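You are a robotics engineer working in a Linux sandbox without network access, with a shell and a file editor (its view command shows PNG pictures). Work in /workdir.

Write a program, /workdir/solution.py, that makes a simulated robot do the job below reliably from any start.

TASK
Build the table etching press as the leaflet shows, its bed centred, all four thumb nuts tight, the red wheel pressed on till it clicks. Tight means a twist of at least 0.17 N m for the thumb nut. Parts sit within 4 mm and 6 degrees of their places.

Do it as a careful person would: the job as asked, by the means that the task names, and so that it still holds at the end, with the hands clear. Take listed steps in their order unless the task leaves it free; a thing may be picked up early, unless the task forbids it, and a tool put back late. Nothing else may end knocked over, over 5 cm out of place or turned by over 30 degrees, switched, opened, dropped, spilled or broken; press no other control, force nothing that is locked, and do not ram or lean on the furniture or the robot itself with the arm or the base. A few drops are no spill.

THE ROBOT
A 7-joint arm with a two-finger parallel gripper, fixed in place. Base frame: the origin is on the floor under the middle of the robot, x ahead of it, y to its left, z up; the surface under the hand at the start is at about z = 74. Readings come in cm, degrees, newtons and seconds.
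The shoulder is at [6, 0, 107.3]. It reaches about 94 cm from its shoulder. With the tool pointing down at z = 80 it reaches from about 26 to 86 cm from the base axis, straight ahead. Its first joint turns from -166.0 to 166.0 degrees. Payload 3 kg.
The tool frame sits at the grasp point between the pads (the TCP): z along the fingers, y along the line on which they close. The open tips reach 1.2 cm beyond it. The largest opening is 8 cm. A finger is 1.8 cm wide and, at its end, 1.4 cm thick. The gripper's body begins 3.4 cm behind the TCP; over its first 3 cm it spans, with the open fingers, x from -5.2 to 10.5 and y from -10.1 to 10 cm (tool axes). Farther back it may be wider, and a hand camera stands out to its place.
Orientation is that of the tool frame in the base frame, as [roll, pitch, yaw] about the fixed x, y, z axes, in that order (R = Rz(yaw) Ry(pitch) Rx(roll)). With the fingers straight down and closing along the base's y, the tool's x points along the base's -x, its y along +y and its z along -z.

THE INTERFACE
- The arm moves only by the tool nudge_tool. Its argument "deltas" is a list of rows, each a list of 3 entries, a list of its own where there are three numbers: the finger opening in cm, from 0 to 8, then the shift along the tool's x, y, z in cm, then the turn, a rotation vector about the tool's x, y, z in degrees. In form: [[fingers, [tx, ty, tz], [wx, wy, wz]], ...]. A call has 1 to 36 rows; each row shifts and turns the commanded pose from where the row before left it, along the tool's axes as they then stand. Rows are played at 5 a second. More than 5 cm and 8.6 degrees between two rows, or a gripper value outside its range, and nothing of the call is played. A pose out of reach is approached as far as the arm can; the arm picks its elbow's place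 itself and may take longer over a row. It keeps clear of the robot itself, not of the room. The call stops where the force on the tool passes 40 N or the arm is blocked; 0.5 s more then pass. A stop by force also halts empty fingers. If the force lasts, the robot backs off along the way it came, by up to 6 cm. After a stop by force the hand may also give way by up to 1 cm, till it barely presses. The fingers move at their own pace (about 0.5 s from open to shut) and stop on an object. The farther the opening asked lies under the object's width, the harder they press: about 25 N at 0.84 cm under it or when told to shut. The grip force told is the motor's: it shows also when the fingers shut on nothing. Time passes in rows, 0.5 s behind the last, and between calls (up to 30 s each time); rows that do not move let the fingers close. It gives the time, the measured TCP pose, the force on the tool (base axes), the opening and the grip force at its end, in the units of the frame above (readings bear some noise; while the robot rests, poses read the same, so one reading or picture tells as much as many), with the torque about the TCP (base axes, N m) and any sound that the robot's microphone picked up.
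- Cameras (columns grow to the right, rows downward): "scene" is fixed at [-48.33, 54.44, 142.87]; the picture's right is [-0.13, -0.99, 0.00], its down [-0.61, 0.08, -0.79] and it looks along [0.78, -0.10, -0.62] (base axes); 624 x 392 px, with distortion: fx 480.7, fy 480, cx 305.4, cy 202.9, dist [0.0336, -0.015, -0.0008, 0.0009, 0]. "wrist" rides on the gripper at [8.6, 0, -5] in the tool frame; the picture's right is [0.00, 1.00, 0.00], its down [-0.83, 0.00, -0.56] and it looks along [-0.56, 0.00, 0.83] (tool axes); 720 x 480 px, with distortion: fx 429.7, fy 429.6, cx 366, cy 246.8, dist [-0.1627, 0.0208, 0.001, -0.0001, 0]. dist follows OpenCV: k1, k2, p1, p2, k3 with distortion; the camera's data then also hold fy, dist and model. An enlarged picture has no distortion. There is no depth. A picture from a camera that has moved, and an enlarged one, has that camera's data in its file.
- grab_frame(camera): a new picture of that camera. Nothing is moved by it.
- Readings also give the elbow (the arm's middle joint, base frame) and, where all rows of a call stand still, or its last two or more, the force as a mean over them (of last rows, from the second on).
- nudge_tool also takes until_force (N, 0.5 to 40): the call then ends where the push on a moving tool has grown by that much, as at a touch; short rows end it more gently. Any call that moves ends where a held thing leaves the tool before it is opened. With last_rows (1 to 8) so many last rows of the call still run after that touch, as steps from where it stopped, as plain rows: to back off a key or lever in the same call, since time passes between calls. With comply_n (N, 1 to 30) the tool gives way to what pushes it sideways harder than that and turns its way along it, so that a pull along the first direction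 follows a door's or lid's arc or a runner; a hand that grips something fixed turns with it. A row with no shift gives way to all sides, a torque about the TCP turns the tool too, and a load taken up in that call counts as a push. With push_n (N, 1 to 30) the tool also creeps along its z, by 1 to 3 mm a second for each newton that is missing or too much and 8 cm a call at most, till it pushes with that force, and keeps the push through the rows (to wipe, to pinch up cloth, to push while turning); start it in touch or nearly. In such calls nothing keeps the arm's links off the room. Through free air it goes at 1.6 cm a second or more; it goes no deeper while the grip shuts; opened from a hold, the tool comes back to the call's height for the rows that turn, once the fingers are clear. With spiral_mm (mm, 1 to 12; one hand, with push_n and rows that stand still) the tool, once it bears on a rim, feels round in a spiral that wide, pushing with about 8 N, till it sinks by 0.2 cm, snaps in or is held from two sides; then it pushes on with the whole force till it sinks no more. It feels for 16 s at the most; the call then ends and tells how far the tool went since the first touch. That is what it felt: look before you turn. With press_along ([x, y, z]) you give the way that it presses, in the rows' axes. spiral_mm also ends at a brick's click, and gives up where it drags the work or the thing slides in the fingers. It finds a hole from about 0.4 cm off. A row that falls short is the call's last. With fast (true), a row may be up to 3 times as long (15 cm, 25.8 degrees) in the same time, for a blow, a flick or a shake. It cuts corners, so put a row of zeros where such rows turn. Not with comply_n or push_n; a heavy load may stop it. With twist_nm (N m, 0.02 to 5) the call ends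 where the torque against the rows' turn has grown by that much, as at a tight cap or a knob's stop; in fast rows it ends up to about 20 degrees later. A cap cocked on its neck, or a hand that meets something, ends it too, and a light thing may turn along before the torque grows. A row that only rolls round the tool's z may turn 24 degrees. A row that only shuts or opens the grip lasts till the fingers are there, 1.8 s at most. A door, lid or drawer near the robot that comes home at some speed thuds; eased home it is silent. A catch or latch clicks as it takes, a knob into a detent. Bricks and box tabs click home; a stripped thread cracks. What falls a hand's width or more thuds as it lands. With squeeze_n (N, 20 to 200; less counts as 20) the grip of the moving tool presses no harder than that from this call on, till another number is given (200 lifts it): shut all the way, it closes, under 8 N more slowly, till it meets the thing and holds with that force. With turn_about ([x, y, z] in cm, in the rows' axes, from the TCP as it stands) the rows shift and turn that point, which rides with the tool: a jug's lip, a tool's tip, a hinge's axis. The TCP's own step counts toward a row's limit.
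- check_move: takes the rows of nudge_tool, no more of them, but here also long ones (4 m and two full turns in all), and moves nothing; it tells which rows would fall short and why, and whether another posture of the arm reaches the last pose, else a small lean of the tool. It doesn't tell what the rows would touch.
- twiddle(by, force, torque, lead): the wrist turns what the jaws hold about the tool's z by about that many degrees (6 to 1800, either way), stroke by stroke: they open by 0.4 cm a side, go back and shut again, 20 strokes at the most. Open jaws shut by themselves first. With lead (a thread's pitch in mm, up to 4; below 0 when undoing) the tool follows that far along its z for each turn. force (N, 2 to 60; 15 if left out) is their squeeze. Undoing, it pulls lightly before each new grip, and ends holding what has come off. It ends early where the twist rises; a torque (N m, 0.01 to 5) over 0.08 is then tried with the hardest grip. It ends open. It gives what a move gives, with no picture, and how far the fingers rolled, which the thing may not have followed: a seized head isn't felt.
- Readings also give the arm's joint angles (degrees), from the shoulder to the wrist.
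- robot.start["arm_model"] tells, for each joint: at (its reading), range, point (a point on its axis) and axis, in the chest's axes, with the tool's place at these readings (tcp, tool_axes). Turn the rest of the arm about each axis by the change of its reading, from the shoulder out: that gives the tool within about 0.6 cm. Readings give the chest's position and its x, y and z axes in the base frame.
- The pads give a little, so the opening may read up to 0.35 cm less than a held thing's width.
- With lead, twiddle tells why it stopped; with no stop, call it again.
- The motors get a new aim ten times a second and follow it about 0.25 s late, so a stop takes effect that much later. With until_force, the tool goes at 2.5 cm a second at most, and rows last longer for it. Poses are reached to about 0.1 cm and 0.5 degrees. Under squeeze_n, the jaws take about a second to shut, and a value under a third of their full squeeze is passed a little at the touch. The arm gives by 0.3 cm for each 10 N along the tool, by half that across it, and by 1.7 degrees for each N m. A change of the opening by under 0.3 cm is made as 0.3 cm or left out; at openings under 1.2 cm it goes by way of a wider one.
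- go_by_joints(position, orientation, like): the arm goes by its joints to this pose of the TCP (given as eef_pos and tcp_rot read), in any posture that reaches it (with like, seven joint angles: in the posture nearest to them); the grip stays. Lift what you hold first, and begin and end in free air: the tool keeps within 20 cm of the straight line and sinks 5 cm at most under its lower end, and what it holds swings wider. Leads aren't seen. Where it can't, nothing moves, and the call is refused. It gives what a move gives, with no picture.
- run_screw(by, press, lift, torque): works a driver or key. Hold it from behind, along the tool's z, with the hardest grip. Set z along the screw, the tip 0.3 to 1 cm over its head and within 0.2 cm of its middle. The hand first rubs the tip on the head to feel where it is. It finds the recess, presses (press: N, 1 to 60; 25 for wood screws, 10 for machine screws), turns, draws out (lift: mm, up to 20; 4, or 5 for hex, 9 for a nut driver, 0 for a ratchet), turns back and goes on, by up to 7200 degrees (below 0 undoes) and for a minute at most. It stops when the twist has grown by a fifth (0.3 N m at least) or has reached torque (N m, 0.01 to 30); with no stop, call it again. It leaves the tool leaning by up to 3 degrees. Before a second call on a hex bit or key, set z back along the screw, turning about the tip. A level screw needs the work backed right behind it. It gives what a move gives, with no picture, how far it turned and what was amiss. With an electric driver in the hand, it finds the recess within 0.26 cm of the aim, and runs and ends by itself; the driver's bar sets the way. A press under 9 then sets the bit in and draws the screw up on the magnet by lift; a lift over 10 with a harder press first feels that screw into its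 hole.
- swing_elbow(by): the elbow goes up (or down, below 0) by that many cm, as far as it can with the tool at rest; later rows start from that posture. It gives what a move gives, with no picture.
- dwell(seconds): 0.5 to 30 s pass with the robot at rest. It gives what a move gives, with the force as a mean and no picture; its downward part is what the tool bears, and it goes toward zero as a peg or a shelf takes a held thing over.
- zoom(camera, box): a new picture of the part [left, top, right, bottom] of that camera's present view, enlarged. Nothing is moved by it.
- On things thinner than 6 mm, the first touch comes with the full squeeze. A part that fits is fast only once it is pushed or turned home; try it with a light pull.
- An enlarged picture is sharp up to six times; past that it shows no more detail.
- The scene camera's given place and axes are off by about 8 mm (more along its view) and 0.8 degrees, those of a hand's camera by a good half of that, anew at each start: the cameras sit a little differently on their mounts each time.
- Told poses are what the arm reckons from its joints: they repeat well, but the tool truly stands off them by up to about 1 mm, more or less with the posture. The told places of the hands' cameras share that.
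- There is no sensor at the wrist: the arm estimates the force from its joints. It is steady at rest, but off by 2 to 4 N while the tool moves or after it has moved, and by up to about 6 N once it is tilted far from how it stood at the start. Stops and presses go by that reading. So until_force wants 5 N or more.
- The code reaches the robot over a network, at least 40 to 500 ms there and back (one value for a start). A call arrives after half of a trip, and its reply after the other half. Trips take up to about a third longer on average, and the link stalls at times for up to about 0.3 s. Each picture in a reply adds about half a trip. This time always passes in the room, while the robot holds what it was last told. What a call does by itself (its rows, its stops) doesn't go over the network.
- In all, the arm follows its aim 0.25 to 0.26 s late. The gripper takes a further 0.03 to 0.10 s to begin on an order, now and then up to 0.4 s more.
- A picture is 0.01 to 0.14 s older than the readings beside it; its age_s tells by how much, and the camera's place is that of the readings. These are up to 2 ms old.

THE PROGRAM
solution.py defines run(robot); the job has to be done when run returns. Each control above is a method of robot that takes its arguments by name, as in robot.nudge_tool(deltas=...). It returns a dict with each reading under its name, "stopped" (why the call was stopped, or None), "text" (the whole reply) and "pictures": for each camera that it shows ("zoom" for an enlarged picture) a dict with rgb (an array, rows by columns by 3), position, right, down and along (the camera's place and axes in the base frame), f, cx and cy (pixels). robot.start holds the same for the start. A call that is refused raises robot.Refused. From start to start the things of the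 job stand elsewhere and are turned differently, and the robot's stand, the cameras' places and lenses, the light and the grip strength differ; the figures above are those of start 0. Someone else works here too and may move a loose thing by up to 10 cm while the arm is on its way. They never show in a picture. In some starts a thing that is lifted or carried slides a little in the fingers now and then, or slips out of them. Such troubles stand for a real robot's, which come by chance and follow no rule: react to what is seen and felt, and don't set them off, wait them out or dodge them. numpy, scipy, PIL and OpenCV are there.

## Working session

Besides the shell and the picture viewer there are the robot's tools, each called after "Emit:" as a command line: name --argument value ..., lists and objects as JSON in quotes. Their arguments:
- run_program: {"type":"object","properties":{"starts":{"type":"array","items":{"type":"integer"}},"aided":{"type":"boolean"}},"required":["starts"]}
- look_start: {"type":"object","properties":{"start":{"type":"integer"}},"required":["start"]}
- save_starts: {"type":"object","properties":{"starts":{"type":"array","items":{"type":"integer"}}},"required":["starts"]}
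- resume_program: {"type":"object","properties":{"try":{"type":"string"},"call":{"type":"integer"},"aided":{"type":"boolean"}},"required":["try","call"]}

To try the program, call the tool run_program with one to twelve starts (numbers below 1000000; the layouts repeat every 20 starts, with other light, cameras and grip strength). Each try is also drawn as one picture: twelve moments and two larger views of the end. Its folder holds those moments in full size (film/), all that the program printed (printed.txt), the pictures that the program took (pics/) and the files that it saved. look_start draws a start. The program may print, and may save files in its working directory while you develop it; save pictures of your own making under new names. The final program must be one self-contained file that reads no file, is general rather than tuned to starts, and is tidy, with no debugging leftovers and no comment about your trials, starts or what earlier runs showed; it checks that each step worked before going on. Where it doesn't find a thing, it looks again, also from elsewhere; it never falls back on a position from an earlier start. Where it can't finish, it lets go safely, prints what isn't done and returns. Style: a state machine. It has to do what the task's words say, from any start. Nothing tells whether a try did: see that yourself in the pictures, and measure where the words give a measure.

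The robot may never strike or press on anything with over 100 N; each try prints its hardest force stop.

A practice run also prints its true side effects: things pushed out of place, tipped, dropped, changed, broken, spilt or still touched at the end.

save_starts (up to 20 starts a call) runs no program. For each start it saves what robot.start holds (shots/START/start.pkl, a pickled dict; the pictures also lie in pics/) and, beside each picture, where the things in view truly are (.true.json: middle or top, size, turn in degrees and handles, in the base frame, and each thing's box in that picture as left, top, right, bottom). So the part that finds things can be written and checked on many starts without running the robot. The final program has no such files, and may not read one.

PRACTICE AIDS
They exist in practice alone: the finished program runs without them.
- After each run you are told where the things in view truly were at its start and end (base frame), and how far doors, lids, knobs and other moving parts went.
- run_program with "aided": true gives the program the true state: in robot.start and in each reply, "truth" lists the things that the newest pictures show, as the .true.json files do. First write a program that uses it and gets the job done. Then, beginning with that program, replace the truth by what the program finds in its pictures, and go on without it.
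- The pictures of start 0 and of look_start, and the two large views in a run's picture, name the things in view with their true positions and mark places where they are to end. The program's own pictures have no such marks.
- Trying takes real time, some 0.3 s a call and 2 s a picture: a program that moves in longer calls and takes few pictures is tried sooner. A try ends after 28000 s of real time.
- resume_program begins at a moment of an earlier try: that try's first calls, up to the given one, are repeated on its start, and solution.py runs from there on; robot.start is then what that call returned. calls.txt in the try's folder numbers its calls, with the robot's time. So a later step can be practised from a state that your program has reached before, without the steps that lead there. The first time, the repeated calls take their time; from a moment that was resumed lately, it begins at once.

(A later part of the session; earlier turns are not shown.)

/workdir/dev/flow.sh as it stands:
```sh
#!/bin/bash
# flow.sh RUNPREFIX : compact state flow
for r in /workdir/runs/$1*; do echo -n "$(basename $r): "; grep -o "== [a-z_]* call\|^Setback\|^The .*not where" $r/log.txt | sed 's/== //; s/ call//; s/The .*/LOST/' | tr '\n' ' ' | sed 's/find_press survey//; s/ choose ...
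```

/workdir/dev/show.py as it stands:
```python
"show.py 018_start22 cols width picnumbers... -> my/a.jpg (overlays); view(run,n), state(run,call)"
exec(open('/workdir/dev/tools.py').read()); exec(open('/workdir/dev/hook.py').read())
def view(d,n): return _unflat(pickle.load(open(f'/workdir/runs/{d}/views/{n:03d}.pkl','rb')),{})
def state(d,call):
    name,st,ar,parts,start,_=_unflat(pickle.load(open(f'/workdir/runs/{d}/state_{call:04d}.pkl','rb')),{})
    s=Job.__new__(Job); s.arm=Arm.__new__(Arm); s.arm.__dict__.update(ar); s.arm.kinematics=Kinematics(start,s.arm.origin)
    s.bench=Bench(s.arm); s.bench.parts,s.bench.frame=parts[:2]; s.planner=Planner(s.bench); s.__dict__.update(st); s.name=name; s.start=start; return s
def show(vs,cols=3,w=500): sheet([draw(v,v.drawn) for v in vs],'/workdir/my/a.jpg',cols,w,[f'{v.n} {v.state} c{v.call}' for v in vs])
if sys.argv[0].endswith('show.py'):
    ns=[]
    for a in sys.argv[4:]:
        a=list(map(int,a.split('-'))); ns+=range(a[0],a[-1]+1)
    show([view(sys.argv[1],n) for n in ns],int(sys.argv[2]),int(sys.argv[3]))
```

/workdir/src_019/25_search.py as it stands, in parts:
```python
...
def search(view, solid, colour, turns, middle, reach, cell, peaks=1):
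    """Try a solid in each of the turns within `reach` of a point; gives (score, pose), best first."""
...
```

```bash
cd /workdir; dev/flow.sh 020; grep -n "bright roller" runs/020_start53/log.txt | head -3; awk '/== approach.*bright roller/{f=1} f' runs/020_start53/log.txt | cut -c1-190 | head -120
```

```text
020_start48: | OK| ap grip locate LOST survey| OK| OK| clear_way| OK| OK| ap grip carry ! LOST survey| ap grip carry ! LOST survey| OK ph| OK| OK| OK| A T rc| A ! ci ! ci ! ci ! ci ! ci T rc| A ! ci ! ci ! ci ! ci ! ci T rc| A T rc| A press_wheel rc| finish 
020_start51: | OK| ap grip carry set_down locate ap grip carry ! LOST survey| ap grip carry set_down locate ap grip ! LOST survey| ap grip carry ! LOST survey| ap grip carry ! LOST survey| ap grip carry ! LOST survey| ap grip carry ! LOST survey| OK| OK| clear_way| OK| OK| OK| ap grip carry ! LOST survey| ap grip carry set_down locate ap grip carry set_down locate OK ph| OK| OK| A T T T rc| A T rc| A T rc| ap grip carry ! LOST survey| ap grip carry set_down ! LOST survey| ap ap grip carry set_down locate ap grip carry set_down locate A T rc| ap grip carry ! LOST survey| ap grip carry ! LOST survey| ap grip carry set_down locate LOST survey| ap ap ap grip carry carry set_down locate ap ap grip carry set_down locate ap grip carry carry set_down locate ap A press_wheel rc| finish 
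020_start52: | ap grip locate LOST survey| OK| OK| OK| clear_way| OK| OK| ap grip carry ! LOST survey| OK ph| OK ph| OK| OK| A T rc| A T rc| A T rc| ap grip carry set_down locate A T rc| A press_wheel rc| finish 
020_start53: | OK| ap grip carry set_down locate OK| ap grip carry ! LOST survey| OK| clear_way| ap grip carry ! LOST survey| ap grip carry ! LOST survey| ap grip carry ! LOST survey| ap grip carry ! LOST survey| OK| OK OK| OK| ap grip carry ! LOST survey| ap grip carry set_down ! LOST survey| ap grip locate LOST survey| survey| survey| survey| survey| survey| survey| survey give_up finish 
020_start54: | ap grip carry ! LOST survey| OK| ap grip carry set_down locate OK| OK| clear_way survey| clear_way survey| clear_way| OK| OK| OK| OK| ap grip carry ! LOST survey| OK| OK| A T T rc| ap grip carry ! LOST survey| A T rc| A T rc| A T T rc| A press_wheel rc| finish 
020_start56: | OK| OK| ap grip carry ! LOST survey| OK| clear_way| OK| OK| ap grip carry ! LOST survey| ap grip carry set_down locate OK| ap grip carry set_down ! LOST survey| ap grip carry set_down locate ap grip carry set_down locate OK ph| OK| ap grip carry ! LOST survey| ap grip carry ! LOST survey| OK| A T rc| A T rc| ap grip carry ! LOST survey| A T rc| ap grip carry set_down locate A T rc| ap grip carry ! LOST survey| A press_wheel rc| finish 
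020_start58: | OK| ap grip locate LOST survey| OK| ap grip carry ! LOST survey| OK| clear_way| OK| OK| ap grip carry ! LOST survey| ap grip carry ! LOST survey| OK ph| ap grip carry set_down ! LOST survey| ap grip carry set_down ! LOST survey| ap grip carry set_down locate OK ph| OK| OK| A T rc| ap grip carry ! LOST survey| ap grip carry ! LOST survey| ap grip carry ! LOST survey| A T rc| A ! ci ! ci ! ci ! ci ! ci ! ci ! ci ! ci ! ci ! ci ! ci T rc| ap grip carry ! LOST survey| A ! ci ! ci ! ci ! ci ! ci T rc| A press_wheel rc| finish 
5:   identify pic 13 bright roller [-21.57   1.57   1.63] tilt 0 [0.61]
183:== approach call 263 pic 72 t=476 real=579 bright roller [-21.57   1.57   1.63] tilt 0
185:   identify pic 73 bright roller [-21.56   1.61   1.45] tilt 1 [0.5  0.42]
== approach call 263 pic 72 t=476 real=579 bright roller [-21.57   1.57   1.63] tilt 0
   pick cost -0.1 lean 0 tresp 0.0 margin 0.13 width 3.0 cpu 0.8
   identify pic 73 bright roller [-21.56   1.61   1.45] tilt 1 [0.5  0.42]
   follow pic 73 True like 0.42 [ 0.01  0.03 -0.18] [0.  0.8 0.2]
== grip call 267 pic 73 t=482 real=584 bright roller [-21.56   1.61   1.45] tilt 1
   follow pic 74 True like 0.37 [ 0.04 -0.02  0.14] [0.  0.1 0. ]
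== carry call 272 pic 74 t=492 real=595 bright roller [-21.53   1.59   1.59] tilt 1
   held pic 75 like 0.57 at [ 0.11 -0.01  0.28] moved [ 0.12 -0.01  0.01] [-0.   1.7  0.1] open 2.93 grip 42.4
   frame pic 76 [0.04 0.01 0.02] -0.03 n 274 score 0.61
== insert call 277 pic 76 t=496 real=601 bright roller [ 0.24  0.04 13.01] tilt 2
   move err [ 0.    0.04 -0.05] F [ 0.7  0.7 -4.4]
   move err [-0.07  0.06  0.31] F [-0.  -2.   3.8]
   held pic 77 like 0.55 at [ 0.11 -0.    0.25] moved [ 0.    0.01 -0.03] [-0.2  0.  -0. ] open 2.93 grip 43.5
   home? True [-0.06  0.05 -0.01] 0.3 short 0.05
== release call 280 pic 77 t=503 real=608 bright roller [-0.02  0.07  7.11] tilt 0
== check call 282 pic 77 t=507 real=615 bright roller [-0.02  0.04  7.1 ] tilt 0
   check False [-0.15 -0.14 -0.03] 0.2 like 0.67
   frame pic 80 [ 0.05  0.04 -0.01] -0.10 n 466 score 0.62
   check False [-0.15 -0.14 -0.01] 0.2 like 0.58
== approach call 288 pic 80 t=516 real=622 bright roller [-0.1  -0.1   7.08] tilt 0
   pick cost -0.1 lean 0 tresp 0.0 margin 0.13 width 3.0 cpu 0.8
   identify pic 81 bright roller [-0.08 -0.09  7.03] tilt 0 [0.62 0.58 0.54]
   follow pic 81 True like 0.54 [ 0.02  0.01 -0.05] [0.  0.1 0.1]
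== grip call 291 pic 81 t=525 real=629 bright roller [-0.08 -0.09  7.03] tilt 0
   follow pic 82 True like 0.57 [ 0.03 -0.    0.03] [ 0.  -0.6 -0. ]
== carry call 295 pic 82 t=533 real=639 bright roller [-0.05 -0.09  7.06] tilt 0
   held pic 83 like 0.59 at [ 0.07 -0.01  0.31] moved [ 0.03 -0.01  0.01] [ 0.1  0.2 -0.2] open 2.96 grip 42.8
   frame pic 84 [ 0.04  0.   -0.  ] -0.03 n 278 score 0.64
== insert call 298 pic 84 t=534 real=644 bright roller [ 0.07  0.04 12.94] tilt 1
   move err [ 0.07  0.05 -0.03] F [ 0.1 -0.3 -4.2]
   move err [-0.05 -0.01  0.29] F [ 1.2 -2.3  4.3]
   held pic 85 like 0.58 at [0.08 0.   0.27] moved [ 0.    0.01 -0.04] [-0.  -0.1 -0. ] open 2.96 grip 42.8
   home? True [-0.05 -0.02 -0.02] 0.2 short 0.05
== release call 301 pic 85 t=542 real=652 bright roller [-0.   -0.02  7.08] tilt 0
== check call 303 pic 85 t=546 real=658 bright roller [ 0.   -0.04  7.07] tilt 0
   check True [-0.13 -0.06  0.  ] 0.2 like 0.66
== choose call 306 pic 86 t=550 real=661 
== approach call 306 pic 86 t=550 real=661 nylon bearing [-18.05 -14.41   1.37] tilt 1
   pick cost 0.0 lean 0 tresp 0.0 margin 0.13 width 2.1 cpu 4.0
   identify pic 87 nylon bearing [-18.09 -14.36   1.23] tilt 0 [0.7  0.68]
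   follow pic 87 True like 0.68 [-0.04  0.05 -0.15] [-0.6 -0.4 -0.1]
== grip call 310 pic 87 t=560 real=675 nylon bearing [-18.09 -14.36   1.23] tilt 0
   follow pic 88 True like 0.68 [-0.    0.01  0.  ] [-0.1 -0.   0.1]
== carry call 314 pic 88 t=571 real=685 nylon bearing [-18.09 -14.35   1.23] tilt 0
   held pic 89 like 0.70 at [1.28 0.01 1.24] moved [ 0.03  0.01 -0.02] [-0.1  0.  -0.2] open 1.98 grip 42.7
   frame pic 90 [ 0.03  0.04 -0.02] 0.06 n 246 score 0.57
== insert call 319 pic 90 t=577 real=694 nylon bearing [-6.55  0.02 12.76] tilt 0
   move err [ 0.01 -0.02 -0.  ] F [0.5 0.9 1.8]
   move err [ 0.01 -0.05  0.01] F [-0.4 -0.3  1.2]
   held pic 91 like 0.75 at [1.29 0.01 1.24] moved [0.01 0.   0.  ] [-0.2  0.3  0. ] open 1.98 grip 42.6
   home? True [ 0.01 -0.06  1.06] 0.4 short 1.10
== release call 322 pic 91 t=582 real=701 nylon bearing [-6.57 -0.02  8.64] tilt 0
== check call 324 pic 91 t=586 real=705 nylon bearing [-6.57 -0.02  8.66] tilt 0
   check False [-0.03 -0.17  0.59] 5.0 like 0.82
   frame pic 94 [ 0.01  0.02 -0.01] -0.17 n 381 score 0.56
   check True [-0.04  0.01  0.01] 2.0 like 0.80
== choose call 330 pic 94 t=593 real=713 
== approach call 330 pic 94 t=593 real=713 nylon bearing [ -1.41 -16.74   1.11] tilt 20
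   pick cost 0.2 lean 0 tresp 0.0 margin 0.13 width 2.1 cpu 3.6
   identify pic 95 nylon bearing [ -1.43 -16.66   0.9 ] tilt 20 [0.84 0.82]
   follow pic 95 True like 0.82 [-0.03  0.07 -0.21] [-0.2  0.2  0.1]
== grip call 334 pic 95 t=604 real=726 nylon bearing [ -1.43 -16.66   0.9 ] tilt 20
   follow pic 96 True like 0.81 [ 0.01  0.04 -0.05] [ 0.3 -0.4 -0.1]
== carry call 338 pic 96 t=616 real=734 nylon bearing [ -1.42 -16.62   0.85] tilt 20
   [call 340 nudge_tool] stop: None ['heard: thud']
Setback: DEV DROP nylon bearing
== recover call 341 pic 96 t=620 real=740 nylon bearing [ -1.42 -16.62   0.85] tilt 20
The nylon bearing is not where it was; looking for it.
== survey call 342 pic 96 t=622 real=741 
   identify pic 98 nylon bearing [ -4.1  -11.31   1.27] tilt 180 [0.54]
   identify pic 99 nylon bearing [ -4.11 -11.26   1.24] tilt 180 [0.46 0.71]
== choose call 350 pic 99 t=636 real=757 
== approach call 350 pic 99 t=636 real=757 nylon bearing [ -4.11 -11.26   1.24] tilt 180
   pick cost 22.5 lean 50 tresp 0.0 margin 0.00 width 3.4 cpu 4.5
   identify pic 100 nylon bearing [ -4.11 -11.27   1.24] tilt 180 [0.49 0.7  0.71]
   follow pic 100 True like 0.71 [ 0.   -0.01 -0.  ] [ 0.1  0.  -0.1]
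== grip call 355 pic 100 t=652 real=775 nylon bearing [ -4.11 -11.27   1.24] tilt 180
   follow pic 101 True like 0.63 [ 0.03  0.01 -0.04] [ 0.1 -0.2 -0.1]
== carry call 359 pic 101 t=664 real=785 nylon bearing [ -4.08 -11.26   1.21] tilt 179
== set_down call 359 pic 101 t=664 real=785 nylon bearing [ -4.08 -11.26   1.21] tilt 179
   held pic 102 like 0.62 at [0.31 0.04 0.92] moved [ 0.1   0.04 -0.03] [-0.4 -0.3 -0.2] open 3.34 grip 42.3
   [call 362 nudge_tool] stop: None ['heard: thud']
Setback: DEV DROP nylon bearing
== recover call 363 pic 102 t=669 real=796 nylon bearing [ -4.01 -11.34   5.2 ] tilt 179
The nylon bearing is not where it was; looking for it.
== survey call 364 pic 102 t=671 real=797 
   identify pic 104 nylon bearing [ -2.29 -13.48   1.39] tilt 180 [0.51]
   identify pic 105 nylon bearing [ -2.32 -13.37   1.25] tilt 180 [0.38 0.69]
== choose call 373 pic 105 t=686 real=813 
== approach call 373 pic 105 t=686 real=813 nylon bearing [ -2.32 -13.37   1.25] tilt 180
   pick cost 23.5 lean 20 tresp 0.0 margin 0.13 width 2.1 cpu 2.5
   identify pic 106 nylon bearing [ -2.32 -13.37   1.25] tilt 180 [0.36 0.69 0.65]
   follow pic 106 True like 0.65 [0.01 0.   0.01] [0.2 0.1 0.2]
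== grip call 377 pic 106 t=698 real=826 nylon bearing [ -2.32 -13.37   1.25] tilt 180
== locate call 380 pic 107 t=708 real=833 nylon bearing [ -2.32 -13.37   1.25] tilt 180
   identify pic 108 nylon bearing [ -2.32 -13.37   1.25] NONE 0.01
The nylon bearing is not where it was; looking for it.
== survey call 383 pic 108 t=712 real=837 
   identify pic 110 nylon bearing [-10.59 -11.61   1.26] tilt 180 [0.54]
   identify pic 111 nylon bearing [-10.62 -11.51   1.25] tilt 180 [0.19 0.68]
   identify pic 112 nylon bearing [-4.3  -0.46  8.51] tilt 100 [0.36]
   identify pic 113 nylon bearing [-4.18  0.36  8.82] tilt 78 [0.2  0.37]
   identify pic 114 nylon bearing [ 3.96 -1.35 11.4 ] tilt 89 [0.52]
   identify pic 115 nylon bearing [ 3.96 -1.35 11.4 ] NONE 0.01
   identify pic 116 nylon bearing [ 7.16 -5.6  14.22] tilt 28 [0.35]
   identify pic 117 nylon bearing [ 7.16 -5.6  14.22] NONE 0.04
   identify pic 118 nylon bearing [-6.49 -3.33 10.08] NONE 0.26
== choose call 404 pic 118 t=774 real=898 
== survey call 404 pic 118 t=774 real=898 
   identify pic 122 nylon bearing [-10.66 -11.56   1.24] tilt 180 [0.54]
   identify pic 123 nylon bearing [-10.66 -11.51   1.32] tilt 180 [0.23 0.68]
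   identify pic 124 nylon bearing [37.04  2.6   1.77] tilt 73 [0.42]
   identify pic 125 nylon bearing [37.04  2.6   1.77] NONE 0.07
   identify pic 126 nylon bearing [-17.23  -4.97   2.36] NONE 0.14
   identify pic 127 nylon bearing [ 3.9  -1.47 11.82] tilt 92 [0.54]
   identify pic 128 nylon bearing [ 3.9  -1.47 11.82] NONE 0.11
   identify pic 129 nylon bearing [-3.86 -0.56  8.64] tilt 77 [0.4]
   identify pic 130 nylon bearing [-3.86 -0.56  8.64] NONE 0.11
== choose call 435 pic 130 t=849 real=971 
== survey call 435 pic 130 t=849 real=971 
```

View /workdir/runs/020_start53/film.png

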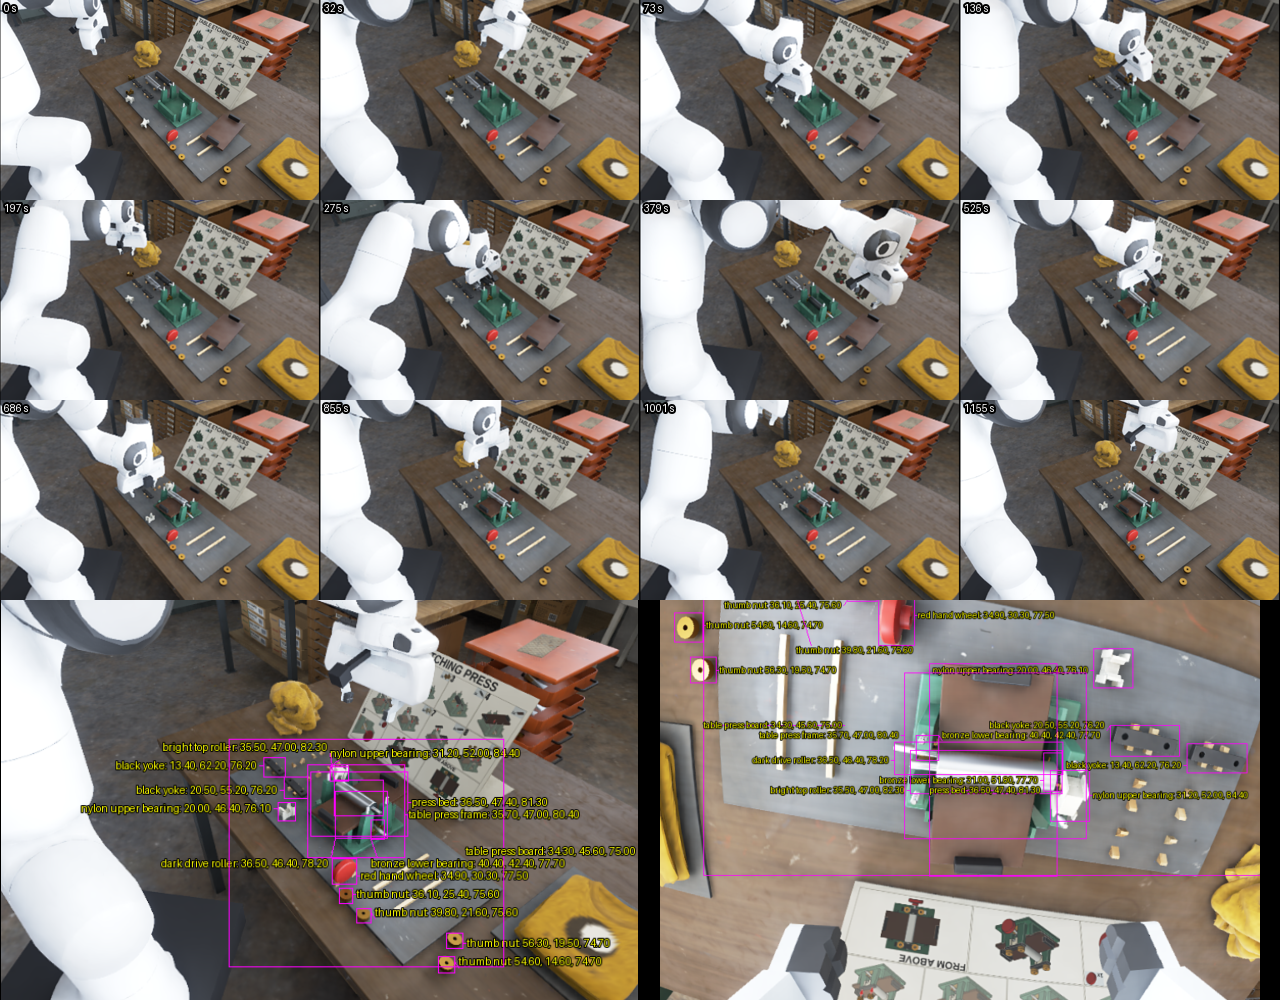

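```bash
cd /workdir; python3 dev/show.py 020_start53 4 400 92-111
```

```text
(no output)
```

View /workdir/my/a.jpg

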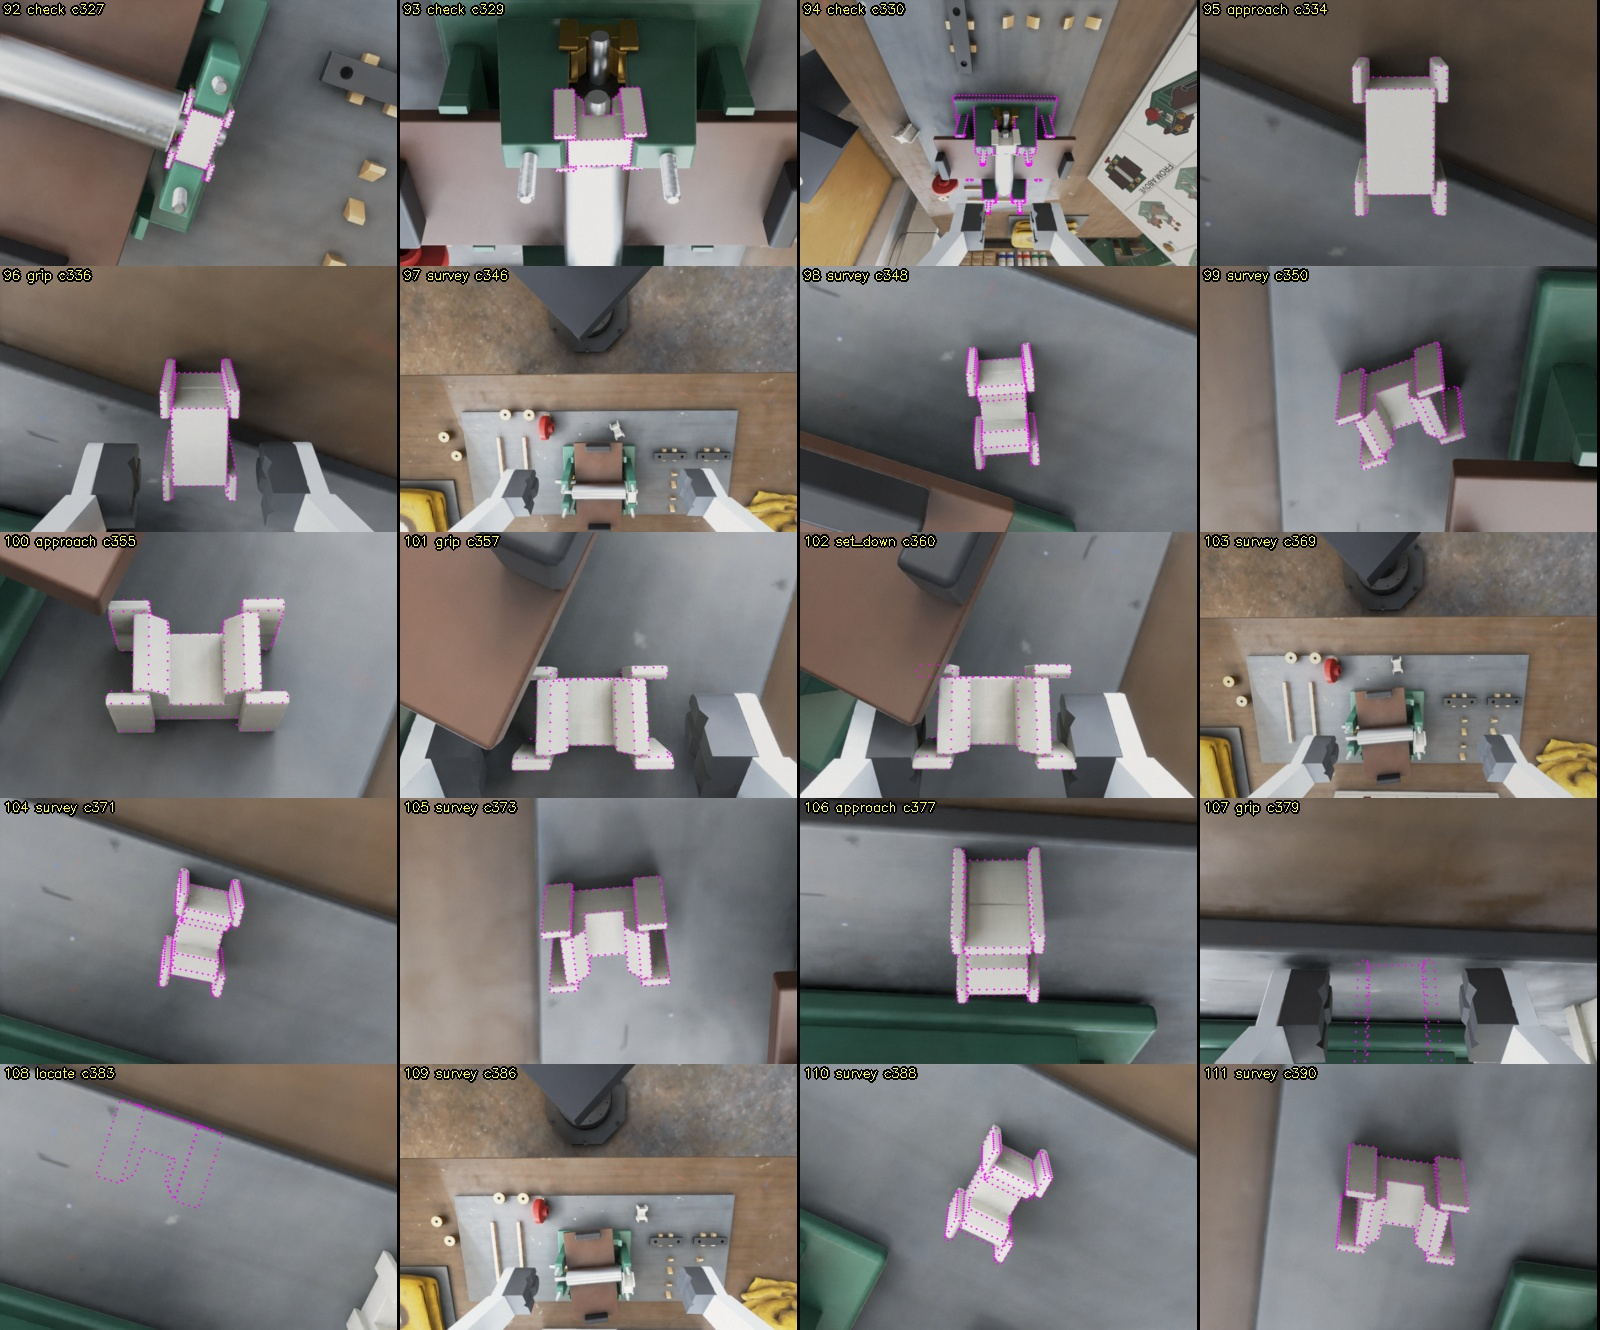

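```bash
cd /workdir; for s in 48 58; do echo S$s; awk '/== approach.*thumb nut/{f=1} /== approach.*wheel/{f=0} f' runs/020_start$s/log.txt | grep "home?\|move err\|frame pic\|choose\|held pic" | sed 's/   held pic \([0-9]*\) like \([0-9.]*\) at \(\[[^]]*\]\).*/H\1 \2 \3/; s/   frame pic [0-9]* /F/; s/ n [0-9]* score//; s/   move err/e/; s/short.*//; s/   home?/ =>/; s/== choose.*/--/' | tr -s ' ' | tr '\n' ' ' | sed 's/\(=> [A-Za-z]* \[[^]]*\] [0-9.]*\)/\1\n/g' | cut -c1-260; done; grep -n "stop: [^N]" runs/020_start58/log.txt | cut -c1-200 | grep -v "twist\|torque" | head -20
```

```text
S48
H106 0.82 [-0.13 0.01 1.16] F[-0. 0.03 -0. ] 0.15 0.00 e [-0.01 0. -0.02] F [ 2.1 -0.1 0.1] e [ 0.02 -0.02 0.33] F [ 2.7 -2.4 8.9] H108 0.81 [-0.09 0.01 1.18]  => True [ 0.01 -0.06 0.68] 0.3
  -- H112 0.78 [0.04 0.01 0.93] F[-0. 0.03 -0. ] 0.15 0.00 e [0.05 0.05 0.02] F [ 1.6 -0.3 0.4] e [-0.04 0.07 0.69] F [ 0.6 -0.4 -0.2] H114 0.86 [0.01 0.01 0.85]  => False [-0.04 0.11 1.12] 11.7
  e [ 0.02 -0.04 -0.04] F [ 1.2 -1. 0.1] H115 0.89 [0. 0.01 0.85] F[-0. 0.03 -0. ] 0.15 0.00 e [-0.01 -0.01 -0.02] F [ 0.1 -1.1 -0.3] e [ 0.05 -0.03 0.8 ] F [-0.1 -7.7 5.1] H117 0.85 [0.04 0.01 0.8 ]  => False [ 0.05 -0.07 1.19] 0.7
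  e [ 0.02 0.02 -0.02] F [-0.4 -1.1 -0.6] H118 0.85 [0.05 0. 0.78] F[-0. 0.03 -0. ] 0.15 0.00 e [-0.01 0.07 0.03] F [ 0.5 -0.9 0.7] e [0. 0.12 0.91] F [ 0.6 -1.7 2.9] H120 0.78 [0.05 0.01 0.79]  => False [0.1 0.12 1.26] 0.4
  e [-0.03 0.05 -0.07] F [ 1.5 -1.2 -0.5] H121 0.88 [0.01 0. 0.81] F[-0. 0.03 -0. ] 0.15 0.00 e [-0.02 0.04 -0.03] F [ 0.2 -0.1 0.5] e [0.02 0.1 0.88] F [-0.7 -2. 1.6] H123 0.85 [0.03 0. 0.8 ]  => False [-0.09 0.08 1.24] 0.2
  e [-0. 0.03 0.01] F [-1. -1.3 -0.2] H124 0.90 [0.01 0.01 0.81] F[-0. 0.03 -0. ] 0.15 0.00 e [ 0.01 -0.04 0.03] F [ 0.8 -1.1 0. ] e [0.03 0.09 0.87] F [-0.2 -0.4 -0.1] H126 0.85 [0.03 0. 0.8 ]  => False [0.04 0.17 1.22] 0.1
  e [-0.02 0.01 -0.04] F [-0.8 -0.4 0. ] H127 0.86 [0.01 0. 0.81] F[-0. 0.03 -0. ] 0.15 0.00 e [-0.03 -0. -0.03] F [-0.6 -0.9 0. ] e [0.02 0.01 0.27] F [ 0.1 -0.8 1.2] H129 0.77 [0.02 0.01 0.81]  => True [ 0.01 -0.1 0.61] 0.5
  -- H133 0.86 [0.1 0.01 0.84] F[-0.03 0.08 -0.01] -0.14 0.62 e [-0.03 0.01 0. ] F [ 0.5 -0.2 -0.2] e [-0.03 -0. 0.85] F [ 0.3 -0.4 -0.7] H135 0.90 [0.11 0.01 0.83]  => False [-0.03 -0.01 1.21] 1.5
  e [-0.05 -0.01 0.01] F [ 0.4 -0.5 -0.8] H136 0.86 [0.09 0.01 0.84] F[-0.06 0.03 -0.01] -0.12 0.59 e [ 0.01 0.03 -0.02] F [-0.5 0.3 -1.2] e [0.01 0.01 0.65] F [-0.2 -2. -0.9] H138 0.91 [0.12 0.01 0.82]  => False [ 0.01 -0.03 1.02] 0.6
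  e [-0.02 0.03 0.18] F [ 0.8 -1.9 -1. ] H139 0.86 [0.11 0.01 0.82] F[-0.03 0.07 -0. ] -0.20 0.60 e [ 0.04 -0. 0.04] F [ 0.3 -1.2 0.8] e [0.02 0.02 0.9 ] F [ 0.1 -0.6 1.4] H141 0.91 [0.15 0.01 0.8 ]  => False [ 0.11 -0.02 1.27] 0.5
  e [-0. 0.01 -0.04] F [-0.1 -0.5 -0.8] H142 0.84 [0.13 0.01 0.81] F[-0. 0.12 -0. ] -0.23 0.59 e [0.01 0.02 0.07] F [ 0.8 -0.1 -0.6] e [0.01 0.07 0.89] F [ 1. -1.4 1.8] H144 0.85 [0.14 0.01 0.8 ]  => False [-0.1 0.06 1.25] 0.2
  e [-0.01 0. 0.02] F [ 0.1 -0.6 -1.3] H145 0.86 [0.13 0.01 0.8 ] F[ 0.01 0.12 -0.01] -0.22 0.57 e [-0.01 0. 0.02] F [ 1.8 -0.3 -0.4] e [-0. 0. 0.91] F [ 0.9 -1.6 2.7] H147 0.84 [0.13 0.01 0.8 ]  => False [-0. 0.1 1.26] 0.4
  e [ 0.01 0.02 -0.04] F [ 0.1 -0.6 -0.6] H148 0.86 [0.13 0.01 0.8 ] F[-0.03 0.11 -0. ] -0.19 0.56 e [ 0.02 -0.02 -0.01] F [-0.2 -0.7 1.7] e [ 0.01 -0.04 0.3 ] F [ 1. -3. 7.4] H150 0.87 [0.15 0.01 0.8 ]  => True [ 0.01 -0.16 0.64] 0.3
  -- H154 0.81 [0.04 0.01 0.87] F[-0.02 0.1 -0.01] -0.00 0.59 e [0.05 0.04 0.04] F [ 0.4 -0.4 -0.6] e [-0.01 -0.05 0.24] F [-0.1 -0.7 1.2] H156 0.88 [0.07 0. 0.81]  => True [-0.01 -0.1 0.64] 0.5
  -- F[ 0.03 0.08 -0. ] 0.15 0.72 
S58
H122 0.84 [ 0.06 -0. 0.86] F[ 0.04 0.05 -0.02] 0.06 0.00 e [-0.01 -0.02 -0.03] F [0.3 0.4 0.5] e [-0.02 -0.05 0.3 ] F [-1.5 -4.6 8.5] H124 0.91 [ 0.08 -0. 0.87]  => True [-0.02 -0.08 0.63] 0.3
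  -- -- -- -- H140 0.79 [ 0.11 -0. 0.81] F[ 0.04 0.05 -0.02] 0.06 0.00 e [0.02 0.03 0.04] F [-0.5 -0.9 0.9] e [-0.02 0.02 0.23] F [-0.1 -2.9 5.6] H142 0.84 [ 0.26 -0. 0.76]  => True [-0.02 -0.13 0.63] 0.0
  -- H146 0.87 [ 0.13 -0.01 0.78] F[ 0.05 0.1 -0. ] -0.30 0.62 e [-0.02 -0.01 0.01] F [-1. -1.1 0.3] e [-0.03 0.06 0.84] F [-1.5 0.1 1. ] H148 0.87 [0.14 0. 0.76]  => False [-0.04 0.05 1.21] 2.1
  e [ 0.02 -0.01 -0.02] F [-0.8 -0.6 -1. ] H149 0.85 [0.13 0. 0.77] F[ 0.07 0.09 -0.01] -0.32 0.62 e [-0.02 -0. -0.02] F [-0.4 0.4 0.8] e [-0.03 0.01 0.83] F [-0.9 -1.1 0.6] H151 0.86 [0.16 0. 0.75]  => False [-0.03 -0.02 1.2 ] 1.8
  e [-0.03 0.02 -0.05] F [-1.1 -0.9 -0.3] H152 0.84 [0.14 0. 0.76] F[ 0.01 0.11 -0.01] -0.33 0.57 e [-0.07 0.03 0.02] F [-0.7 -0.1 0.6] e [-0.04 -0.07 0.78] F [-0.9 -0.6 0.1] H154 0.85 [ 0.16 -0. 0.74]  => False [ 0.07 -0.09 1.14] 0.9
  e [-0.01 -0.03 -0.02] F [-0.6 0.2 -1.2] H155 0.85 [0.16 0. 0.74] F[ 0.01 0.11 -0.01] -0.37 0.58 e [ 0.01 -0.07 -0.03] F [-0.3 0.3 2. ] e [ 0.02 -0.03 0.88] F [-1.1 -0.8 2.7] H157 0.86 [0.15 0. 0.74]  => False [-0.08 -0.02 1.23] 0.3
  e [ 0.02 -0.02 -0.08] F [-1.2 -0.6 -0.1] H158 0.86 [ 0.16 -0. 0.74] F[ 0.02 0.11 -0.01] -0.37 0.60 e [-0. -0.03 -0.05] F [-0.6 -0.6 2.5] e [-0.07 0.06 0.86] F [-1.3 -0.8 2.4] H160 0.86 [0.15 0. 0.75]  => False [-0.07 0.17 1.21] 0.2
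  e [-0.03 -0.02 -0.08] F [-1.2 -0.4 -0.6] H161 0.85 [0.16 0. 0.74] F[ 0.01 0.14 -0. ] -0.38 0.63 e [-0.01 0.07 -0. ] F [ 0.6 -0.6 0.8] e [-0.02 0.02 0.83] F [-0.6 -4.7 7.7] H163 0.87 [0.15 0. 0.75]  => False [-0.02 -0.07 1.18] 0.1
  e [-0. 0. -0.08] F [-0.6 0.1 -0.4] H164 0.86 [0.16 0. 0.74] F[ 0.03 0.11 -0.01] -0.38 0.63 e [-0. -0.02 0. ] F [-0.5 -0.2 0.7] e [ 0.01 -0.03 0.83] F [ 0.2 -0.9 4.3] H166 0.89 [0.16 0. 0.74]  => False [ 0. -0.03 1.19] 0.4
  e [ 0.01 -0.06 -0.06] F [ 0.5 -0.6 -1.3] H167 0.87 [0.17 0. 0.74] F[0.03 0.07 0. ] -0.39 0.64 e [ 0.01 0.04 -0.02] F [-0.3 1.1 0.4] e [-0.02 0.04 0.84] F [-1.5 -0.5 1.4] H169 0.89 [0.16 0. 0.74]  => False [-0.02 0.05 1.19] 0.2
  e [ 0. -0.01 -0.01] F [-1.1 -0.7 0.5] H170 0.88 [0.16 0. 0.74] F[ 0.01 0.15 -0.01] -0.38 0.65 e [-0. -0.02 -0.03] F [-1.2 -1.1 0.5] e [-0.01 -0.02 0.87] F [-0.6 0.4 -0.2] H172 0.87 [0.16 0. 0.74]  => False [ 0.09 -0.02 1.21] 0.2
  e [-0.01 -0.03 -0.04] F [-0.7 1.3 -1.7] H173 0.87 [0.17 0. 0.74] F[ 0.03 0.12 -0.01] -0.41 0.59 e [ 0.05 0.04 -0.02] F [ 0.4 -1.3 0.4] e [0.06 0.05 0.87] F [ 0.6 -0.2 0.5] H175 0.89 [0.16 0. 0.74]  => False [-0.05 0.06 1.22] 0.1
  e [ 0.04 0.05 -0.08] F [-0.6 0.1 -2.3] H176 0.88 [0.16 0. 0.74] F[ 0.01 0.12 -0.01] -0.39 0.63 e [-0.06 -0.04 0.02] F [-0.6 1.3 0.1] e [-0.02 0. 0.86] F [-0.3 0.7 2.3] H178 0.87 [0.15 0. 0.75]  => False [-0.02 0.12 1.2 ] 0.2
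  e [-0.02 0.02 -0.03] F [-0.7 0.8 -0.4] H179 0.88 [0.16 0. 0.74] F[ 0.03 0.12 -0. ] -0.42 0.64 e [-0.03 -0.01 -0. ] F [-0. -1.6 0.9] e [ 0.02 -0.07 0.26] F [ 1.3 -6.6 8.1] H181 0.89 [0.18 0. 0.74]  => True [ 0.03 -0.18 0.6 ] 0.3
  -- -- H189 0.88 [0.17 0. 0.74] F[ 0.04 0.15 -0.01] 0.09 0.65 e [-0.02 -0.01 -0.05] F [-0.8 -0.4 1. ] e [-0.02 -0.01 0.8 ] F [-0.9 -1.6 2.6] H191 0.87 [0.2 0. 0.72]  => False [-0.02 -0.04 1.17] 1.5
  e [-0.02 -0.02 0.02] F [-0. -0.6 -1.2] H192 0.91 [0.18 0. 0.72] F[-0.01 0.15 -0.01] 0.07 0.63 e [ 0.02 0.02 -0.03] F [-1.1 0.6 -0.7] e [0.03 0.03 0.87] F [-1.1 -0.2 0.7] H194 0.92 [0.19 0. 0.72]  => False [0.02 0.03 1.22] 0.2
  e [ 0.04 0.03 -0.06] F [-0.9 -0.2 -2.1] H195 0.89 [0.19 0. 0.72] F[ 0.01 0.16 -0.01] 0.03 0.63 e [ 0.04 -0. -0.03] F [-0.3 -0.6 0. ] e [ 0.02 -0.02 0.88] F [-0.5 -1.3 0.2] H197 0.91 [0.19 0. 0.72]  => False [ 0.12 -0.03 1.23] 0.1
  e [-0.03 0.09 -0. ] F [-0.3 -1.1 -2.7] H198 0.92 [0.18 0. 0.72] F[0.01 0.16 0. ] 0.08 0.63 e [-0.01 -0.04 0.02] F [-0.1 -0.1 0. ] e [ 0. -0. 0.85] F [-1.1 -0.6 0.7] H200 0.93 [0.2 0. 0.72]  => False [-0.1 -0.02 1.2 ] 0.2
  e [ 0.01 -0.02 -0.08] F [-1. -0.3 -0.5] H201 0.92 [0.2 0. 0.72] F[ 0.01 0.16 -0.01] 0.03 0.61 e [-0.01 -0.04 0. ] F [-0.9 -1.7 0.8] e [-0. -0.01 0.86] F [-1.1 -2.4 4.7] H203 0.93 [0.2 0. 0.72]  => False [-0. 0.09 1.21] 0.3
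  e [-0. -0.02 -0.02] F [-1.1 0.2 0.5] H204 0.92 [0.2 0. 0.72] F[ 0.01 0.17 -0.01] 0.03 0.63 e [ 0. -0.05 0. ] F [-1.8 0.1 -0.4] e [ 0.02 -0.07 0.27] F [ 0.6 -5.3 7.9] H206 0.90 [0.21 0. 0.72]  => True [ 0.03 -0.18 0.62] 0.3
  -- F[ 0.04 0.23 -0. ] 0.04 0.70 
401:   [call 599 nudge_tool] stop: stopped in row 5: the force on the tool changed by as much as was asked; the commanded pos 
413:   [call 608 nudge_tool] stop: stopped in row 5: the force on the tool changed by as much as was asked; the commanded pos 
425:   [call 617 nudge_tool] stop: stopped in row 5: the force on the tool changed by as much as was asked; the commanded pos 
437:   [call 626 nudge_tool] stop: stopped in row 5: the force on the tool changed by as much as was asked; the commanded pos 
449:   [call 635 nudge_tool] stop: stopped in row 5: the force on the tool changed by as much as was asked; the commanded pos 
461:   [call 644 nudge_tool] stop: stopped in row 5: the force on the tool changed by as much as was asked; the commanded pos 
473:   [call 653 nudge_tool] stop: stopped in row 5: the force on the tool changed by as much as was asked; the commanded pos 
485:   [call 662 nudge_tool] stop: stopped in row 5: the force on the tool changed by as much as was asked; the commanded pos 
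497:   [call 671 nudge_tool] stop: stopped in row 5: the force on the tool changed by as much as was asked; the commanded pos 
509:   [call 680 nudge_tool] stop: stopped in row 5: the force on the tool changed by as much as was asked; the commanded pos 
521:   [call 689 nudge_tool] stop: stopped in row 5: the force on the tool changed by as much as was asked; the commanded pos 
568:   [call 776 nudge_tool] stop: stopped in row 5: the force on the tool changed by as much as was asked; the commanded pos 
580:   [call 785 nudge_tool] stop: stopped in row 5: the force on the tool changed by as much as was asked; the commanded pos 
592:   [call 794 nudge_tool] stop: stopped in row 4: the force on the tool passed its limit at 40 N (the readings are from af 
604:   [call 803 nudge_tool] stop: stopped in row 5: the force on the tool changed by as much as was asked; the commanded pos 
616:   [call 812 nudge_tool] stop: stopped in row 5: the force on the tool changed by as much as was asked; the commanded pos 
```

```bash
cd /workdir; cat > dev/nutstat.py <<'E'
import re,glob,sys,numpy as np
def vec(s): return np.array(s.strip('[]').split(),float)
for d in sorted(sum((glob.glob(f'runs/{p}*/log.txt') for p in sys.argv[1:]),[])):
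    kind=None; out=[]; n=0; H=F=None; first=None
    for l in open(d):
        m=re.match(r'== (\w+) call (\d+).*real=\d+ ([a-z ]+) \[',l)
        if m: kind=m[3]
        if kind!='thumb nut': continue
        m=re.search(r'held pic.* at (\[.*?\]) moved (\[.*?\])',l)
        if m:
            H=vec(m[1])
            if first is None: first=vec(m[2])
        m=re.search(r'frame pic \d+ (\[.*?\]).*score (\S+)',l)
        if m: F=vec(m[1]); sc=float(m[2])
        m=re.search(r'home\? (\w+) (\[.*?\])',l)
        if m:
            n+=1
            if m[1]=='True':
                o=vec(m[2]); out.append('n%d o(%+.2f %+.2f %.2f) m(%+.2f %+.2f) Fy%+.2f%s'%(n,*o,first[0],first[2],F[1],'*' if sc else ' ')); n=0; first=None
    print(d[5:-8],' | '.join(out))
E
python3 dev/nutstat.py 018_start24 019 020; cat src/15_parts.py
```

```text
018_start24 n1 o(-0.03 -0.11 0.66) m(+0.06 -0.03) Fy+0.02* | n1 o(-0.00 -0.10 0.64) m(+0.08 -0.03) Fy+0.02* | n1 o(-0.03 -0.10 0.66) m(+0.02 +0.03) Fy+0.04* | n1 o(-0.02 -0.10 0.66) m(+0.02 -0.03) Fy+0.06*
019_start41 n1 o(-0.00 -0.08 0.63) m(+0.09 -0.05) Fy-0.01* | n1 o(+0.05 -0.08 0.65) m(+0.11 -0.08) Fy-0.02* | n1 o(-0.01 -0.09 0.66) m(+0.07 -0.04) Fy+0.01* | n1 o(+0.01 -0.11 0.64) m(+0.00 -0.00) Fy+0.03*
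019_start42 n1 o(-0.03 -0.09 0.63) m(+0.05 +0.02) Fy-0.02* | n1 o(-0.00 -0.10 0.61) m(+0.05 -0.00) Fy+0.02* | n1 o(+0.05 -0.02 0.64) m(+0.03 -0.02) Fy+0.01* | n3 o(-0.01 -0.03 0.62) m(+0.01 +0.06) Fy+0.00*
019_start45 n2 o(-0.00 -0.13 0.65) m(+0.02 -0.06) Fy+0.04* | n1 o(-0.02 -0.05 0.67) m(+0.05 -0.03) Fy-0.00* | n1 o(-0.01 -0.10 0.66) m(+0.06 -0.03) Fy+0.05* | n1 o(+0.02 -0.16 0.66) m(+0.08 -0.06) Fy+0.11*
019_start46 n1 o(+0.03 -0.07 0.69) m(-0.02 -0.00) Fy-0.01* | n1 o(-0.03 -0.09 0.65) m(+0.05 -0.02) Fy+0.05* | n1 o(+0.05 -0.05 0.70) m(+0.04 -0.03) Fy+0.04* | n1 o(-0.02 -0.02 0.71) m(+0.06 +0.04) Fy+0.01*
019_start49 n1 o(+0.01 -0.07 0.64) m(+0.06 -0.01) Fy+0.01* | n1 o(+0.00 -0.05 0.64) m(+0.08 -0.05) Fy-0.01* | n1 o(-0.01 -0.11 0.64) m(+0.01 +0.01) Fy+0.05*
019_start50 n1 o(-0.01 -0.07 0.64) m(+0.11 -0.07) Fy-0.01* | n1 o(+0.03 -0.09 0.65) m(+0.15 -0.09) Fy+0.00* | n1 o(+0.01 -0.07 0.67) m(+0.09 -0.07) Fy+0.04* | n1 o(+0.02 -0.10 0.66) m(+0.01 -0.03) Fy+0.07*
020_start48 n1 o(+0.01 -0.06 0.68) m(+0.06 -0.07) Fy+0.03  | n6 o(+0.01 -0.10 0.61) m(+0.08 -0.04) Fy+0.03  | n6 o(+0.01 -0.16 0.64) m(+0.08 -0.04) Fy+0.11* | n1 o(-0.01 -0.10 0.64) m(+0.05 -0.01) Fy+0.10*
020_start51 n1 o(-0.06 -0.07 0.69) m(+0.03 -0.01) Fy+0.03  | n1 o(-0.02 -0.11 0.67) m(+0.04 -0.01) Fy+0.03  | n1 o(+0.00 -0.11 0.65) m(+0.08 -0.04) Fy+0.06* | n1 o(-0.01 -0.13 0.68) m(+0.08 -0.08) Fy+0.12*
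020_start52 n1 o(-0.00 -0.11 0.67) m(+0.12 -0.03) Fy+0.00  | n1 o(-0.00 -0.04 0.68) m(+0.13 -0.02) Fy+0.00  | n1 o(+0.02 -0.08 0.65) m(+0.01 -0.00) Fy+0.00* | n1 o(+0.01 -0.10 0.64) m(+0.12 -0.07) Fy+0.04*
020_start53 
020_start54 n1 o(-0.00 -0.07 0.69) m(+0.09 -0.09) Fy+0.02  | n1 o(-0.01 -0.04 0.68) m(+0.02 -0.03) Fy+0.02  | n1 o(+0.07 -0.14 0.68) m(+0.02 -0.01) Fy+0.07* | n1 o(+0.00 -0.10 0.70) m(+0.06 -0.06) Fy+0.10*
020_start56 n1 o(-0.08 -0.06 0.66) m(+0.01 -0.01) Fy+0.03  | n1 o(-0.07 -0.10 0.67) m(+0.02 -0.03) Fy+0.03  | n1 o(-0.04 -0.12 0.65) m(+0.07 -0.03) Fy+0.07* | n1 o(-0.01 -0.12 0.68) m(+0.03 -0.06) Fy+0.09*
020_start58 n1 o(-0.02 -0.08 0.63) m(+0.08 -0.07) Fy+0.05  | n1 o(-0.02 -0.13 0.63) m(+0.12 -0.08) Fy+0.05  | n12 o(+0.03 -0.18 0.60) m(+0.12 -0.07) Fy+0.12* | n6 o(+0.03 -0.18 0.62) m(+0.16 -0.15) Fy+0.17*
# ---------------------------------------------------------------------------
# The kit. Each part is drawn in the axes it has in the finished press: x along the
# rollers towards the wheel, y along the bed towards the leaflet, z up from the board.
# ---------------------------------------------------------------------------

def along_x(piece):
    return piece[:, [2, 0, 1]]


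def flanges(half_height):
    return mirrored(box((0.79, 1.03), (0.9, 1.69), (-half_height, half_height)))


def rod(radius, start, end, chamfer=0.0):
    return along_x(lathe([(radius - chamfer, start), (radius, start + chamfer),
                          (radius, end - chamfer), (radius - chamfer, end)]))


BOARD_THICKNESS = 0.9
BENCH = Solid([box((-80, 80), (-25, 60), (-6, -BOARD_THICKNESS))], 40)
BOARD = Solid([box((-32, 32), (-15.5, 11.5), (-BOARD_THICKNESS, 0))], 20)
CHOCKS = Solid(
    [box((x - 0.4, x + 0.4), (-6.5, -3.5), (0, 0.9)) for x in (-27.7, -25.3, -17.7, -15.3)]
    + [box((x - 0.5, x + 0.5), (y - 0.25, y + 0.25), (0, 1.1)) for x in (-25, -18) for y in (-0.15, 3.35, 6.25, 9.75)]
    + [box((x - 0.5, x + 0.5), (-9.5, 5.5), (0, 0.9)) for x in (17.7, 23.7)]
    + [box((11.1, 12.3), (y - 0.25, y + 0.25), (0, 1.1)) for y in (-14.9, -9.9)], 0.4)
SIDES = (-6.6, 6.6)
STUDS = [(x, y) for y in (2.6, -2.6) for x in SIDES]
FRAME = Solid(
    [box((-8.43, 8.43), (-7.46, 7.46), (0, 1.03))]
    + mirrored(prism((5.94, 7.26), [(1.265, 1.03), (4.58, 1.03), (3.59, 8.95), (1.445, 8.95), (1.265, 8.68)]))
    + mirrored(box((5.94, 7.26), (-1.265, 1.265), (1.03, 1.7)), ys=(1,))
    + mirrored(box((-5.77, 5.77), (5.61, 6.78), (1.03, 4.72)), xs=(1,))
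    + mirrored(box((5.33, 5.77), (5.61, 6.78), (4.72, 5.48)))
    + [lathe([(0.305, 8.95), (0.305, 10.76), (0.2, 11)], 16) + (x, y, 0) for x, y in STUDS], 0.5)
BRONZE = Solid(
    [box((-0.75, 0.75), (-1.2, 1.2), (-1, 0))]
    + mirrored(prism((-0.75, 0.75), [(0.55, 0), (1.2, 0), (1.2, 1), (0.9, 1), (0.55, 0.6)]), xs=(1,))
    + flanges(1), 0.2)
NYLON = Solid(
    [box((-0.75, 0.75), (-1.2, 1.2), (0, 1.25))]
    + mirrored(prism((-0.75, 0.75), [(0.55, 0), (1.2, 0), (1.2, -1.25), (0.9, -1.25), (0.55, -0.85)]), xs=(1,))
    + flanges(1.25), 0.2)
DRIVE_ROLLER = Solid([rod(1.49, -5.4, 5.4, 0.1), rod(0.49, -7.8, 10, 0.14)], 0.4,
                     tinted=[rod(0.4, -7.7, -5.9), rod(0.4, 5.9, 9.9)])
TOP_ROLLER = Solid([rod(1.49, -5.4, 5.4, 0.1), rod(0.49, -7.8, 7.8, 0.14)], 0.4)
BED = Solid([box((-4.96, 4.96), (-9.96, 9.96), (-1.3, -0.55))]
            + mirrored(box((-2.43, 2.43), (8.84, 9.95), (-0.55, 1.24)), xs=(1,)), 0.4)
YOKE = Solid([box((-0.88, 0.88), (-3.79, 3.79), (-0.39, 0.39))], 0.25,
             rims=[(np.array([0, y, 0.39 * side]), 0.36, side) for y in (-2.6, 2.6) for side in (-1, 1)],
             tinted=[lathe([(0.25, 0.39)]) + y * Y for y in (-2.6, 2.6)])
NUT = Solid([apply(spin(Z * 15), lathe([(radius, -0.22), (radius, end)], 12))
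             for radius, end in ((1.26, 0.76), (0.7, -0.75))], 0.2,
            rims=[(0.76 * side * Z, 0.31, side) for side in (-1, 1)])
WHEEL = Solid([along_x(lathe([(2.47, -0.22), (2.65, -0.07), (2.65, 1.04), (2.47, 1.21)])),
               rod(1.1, -1.2, -0.22)], 0.3)
```

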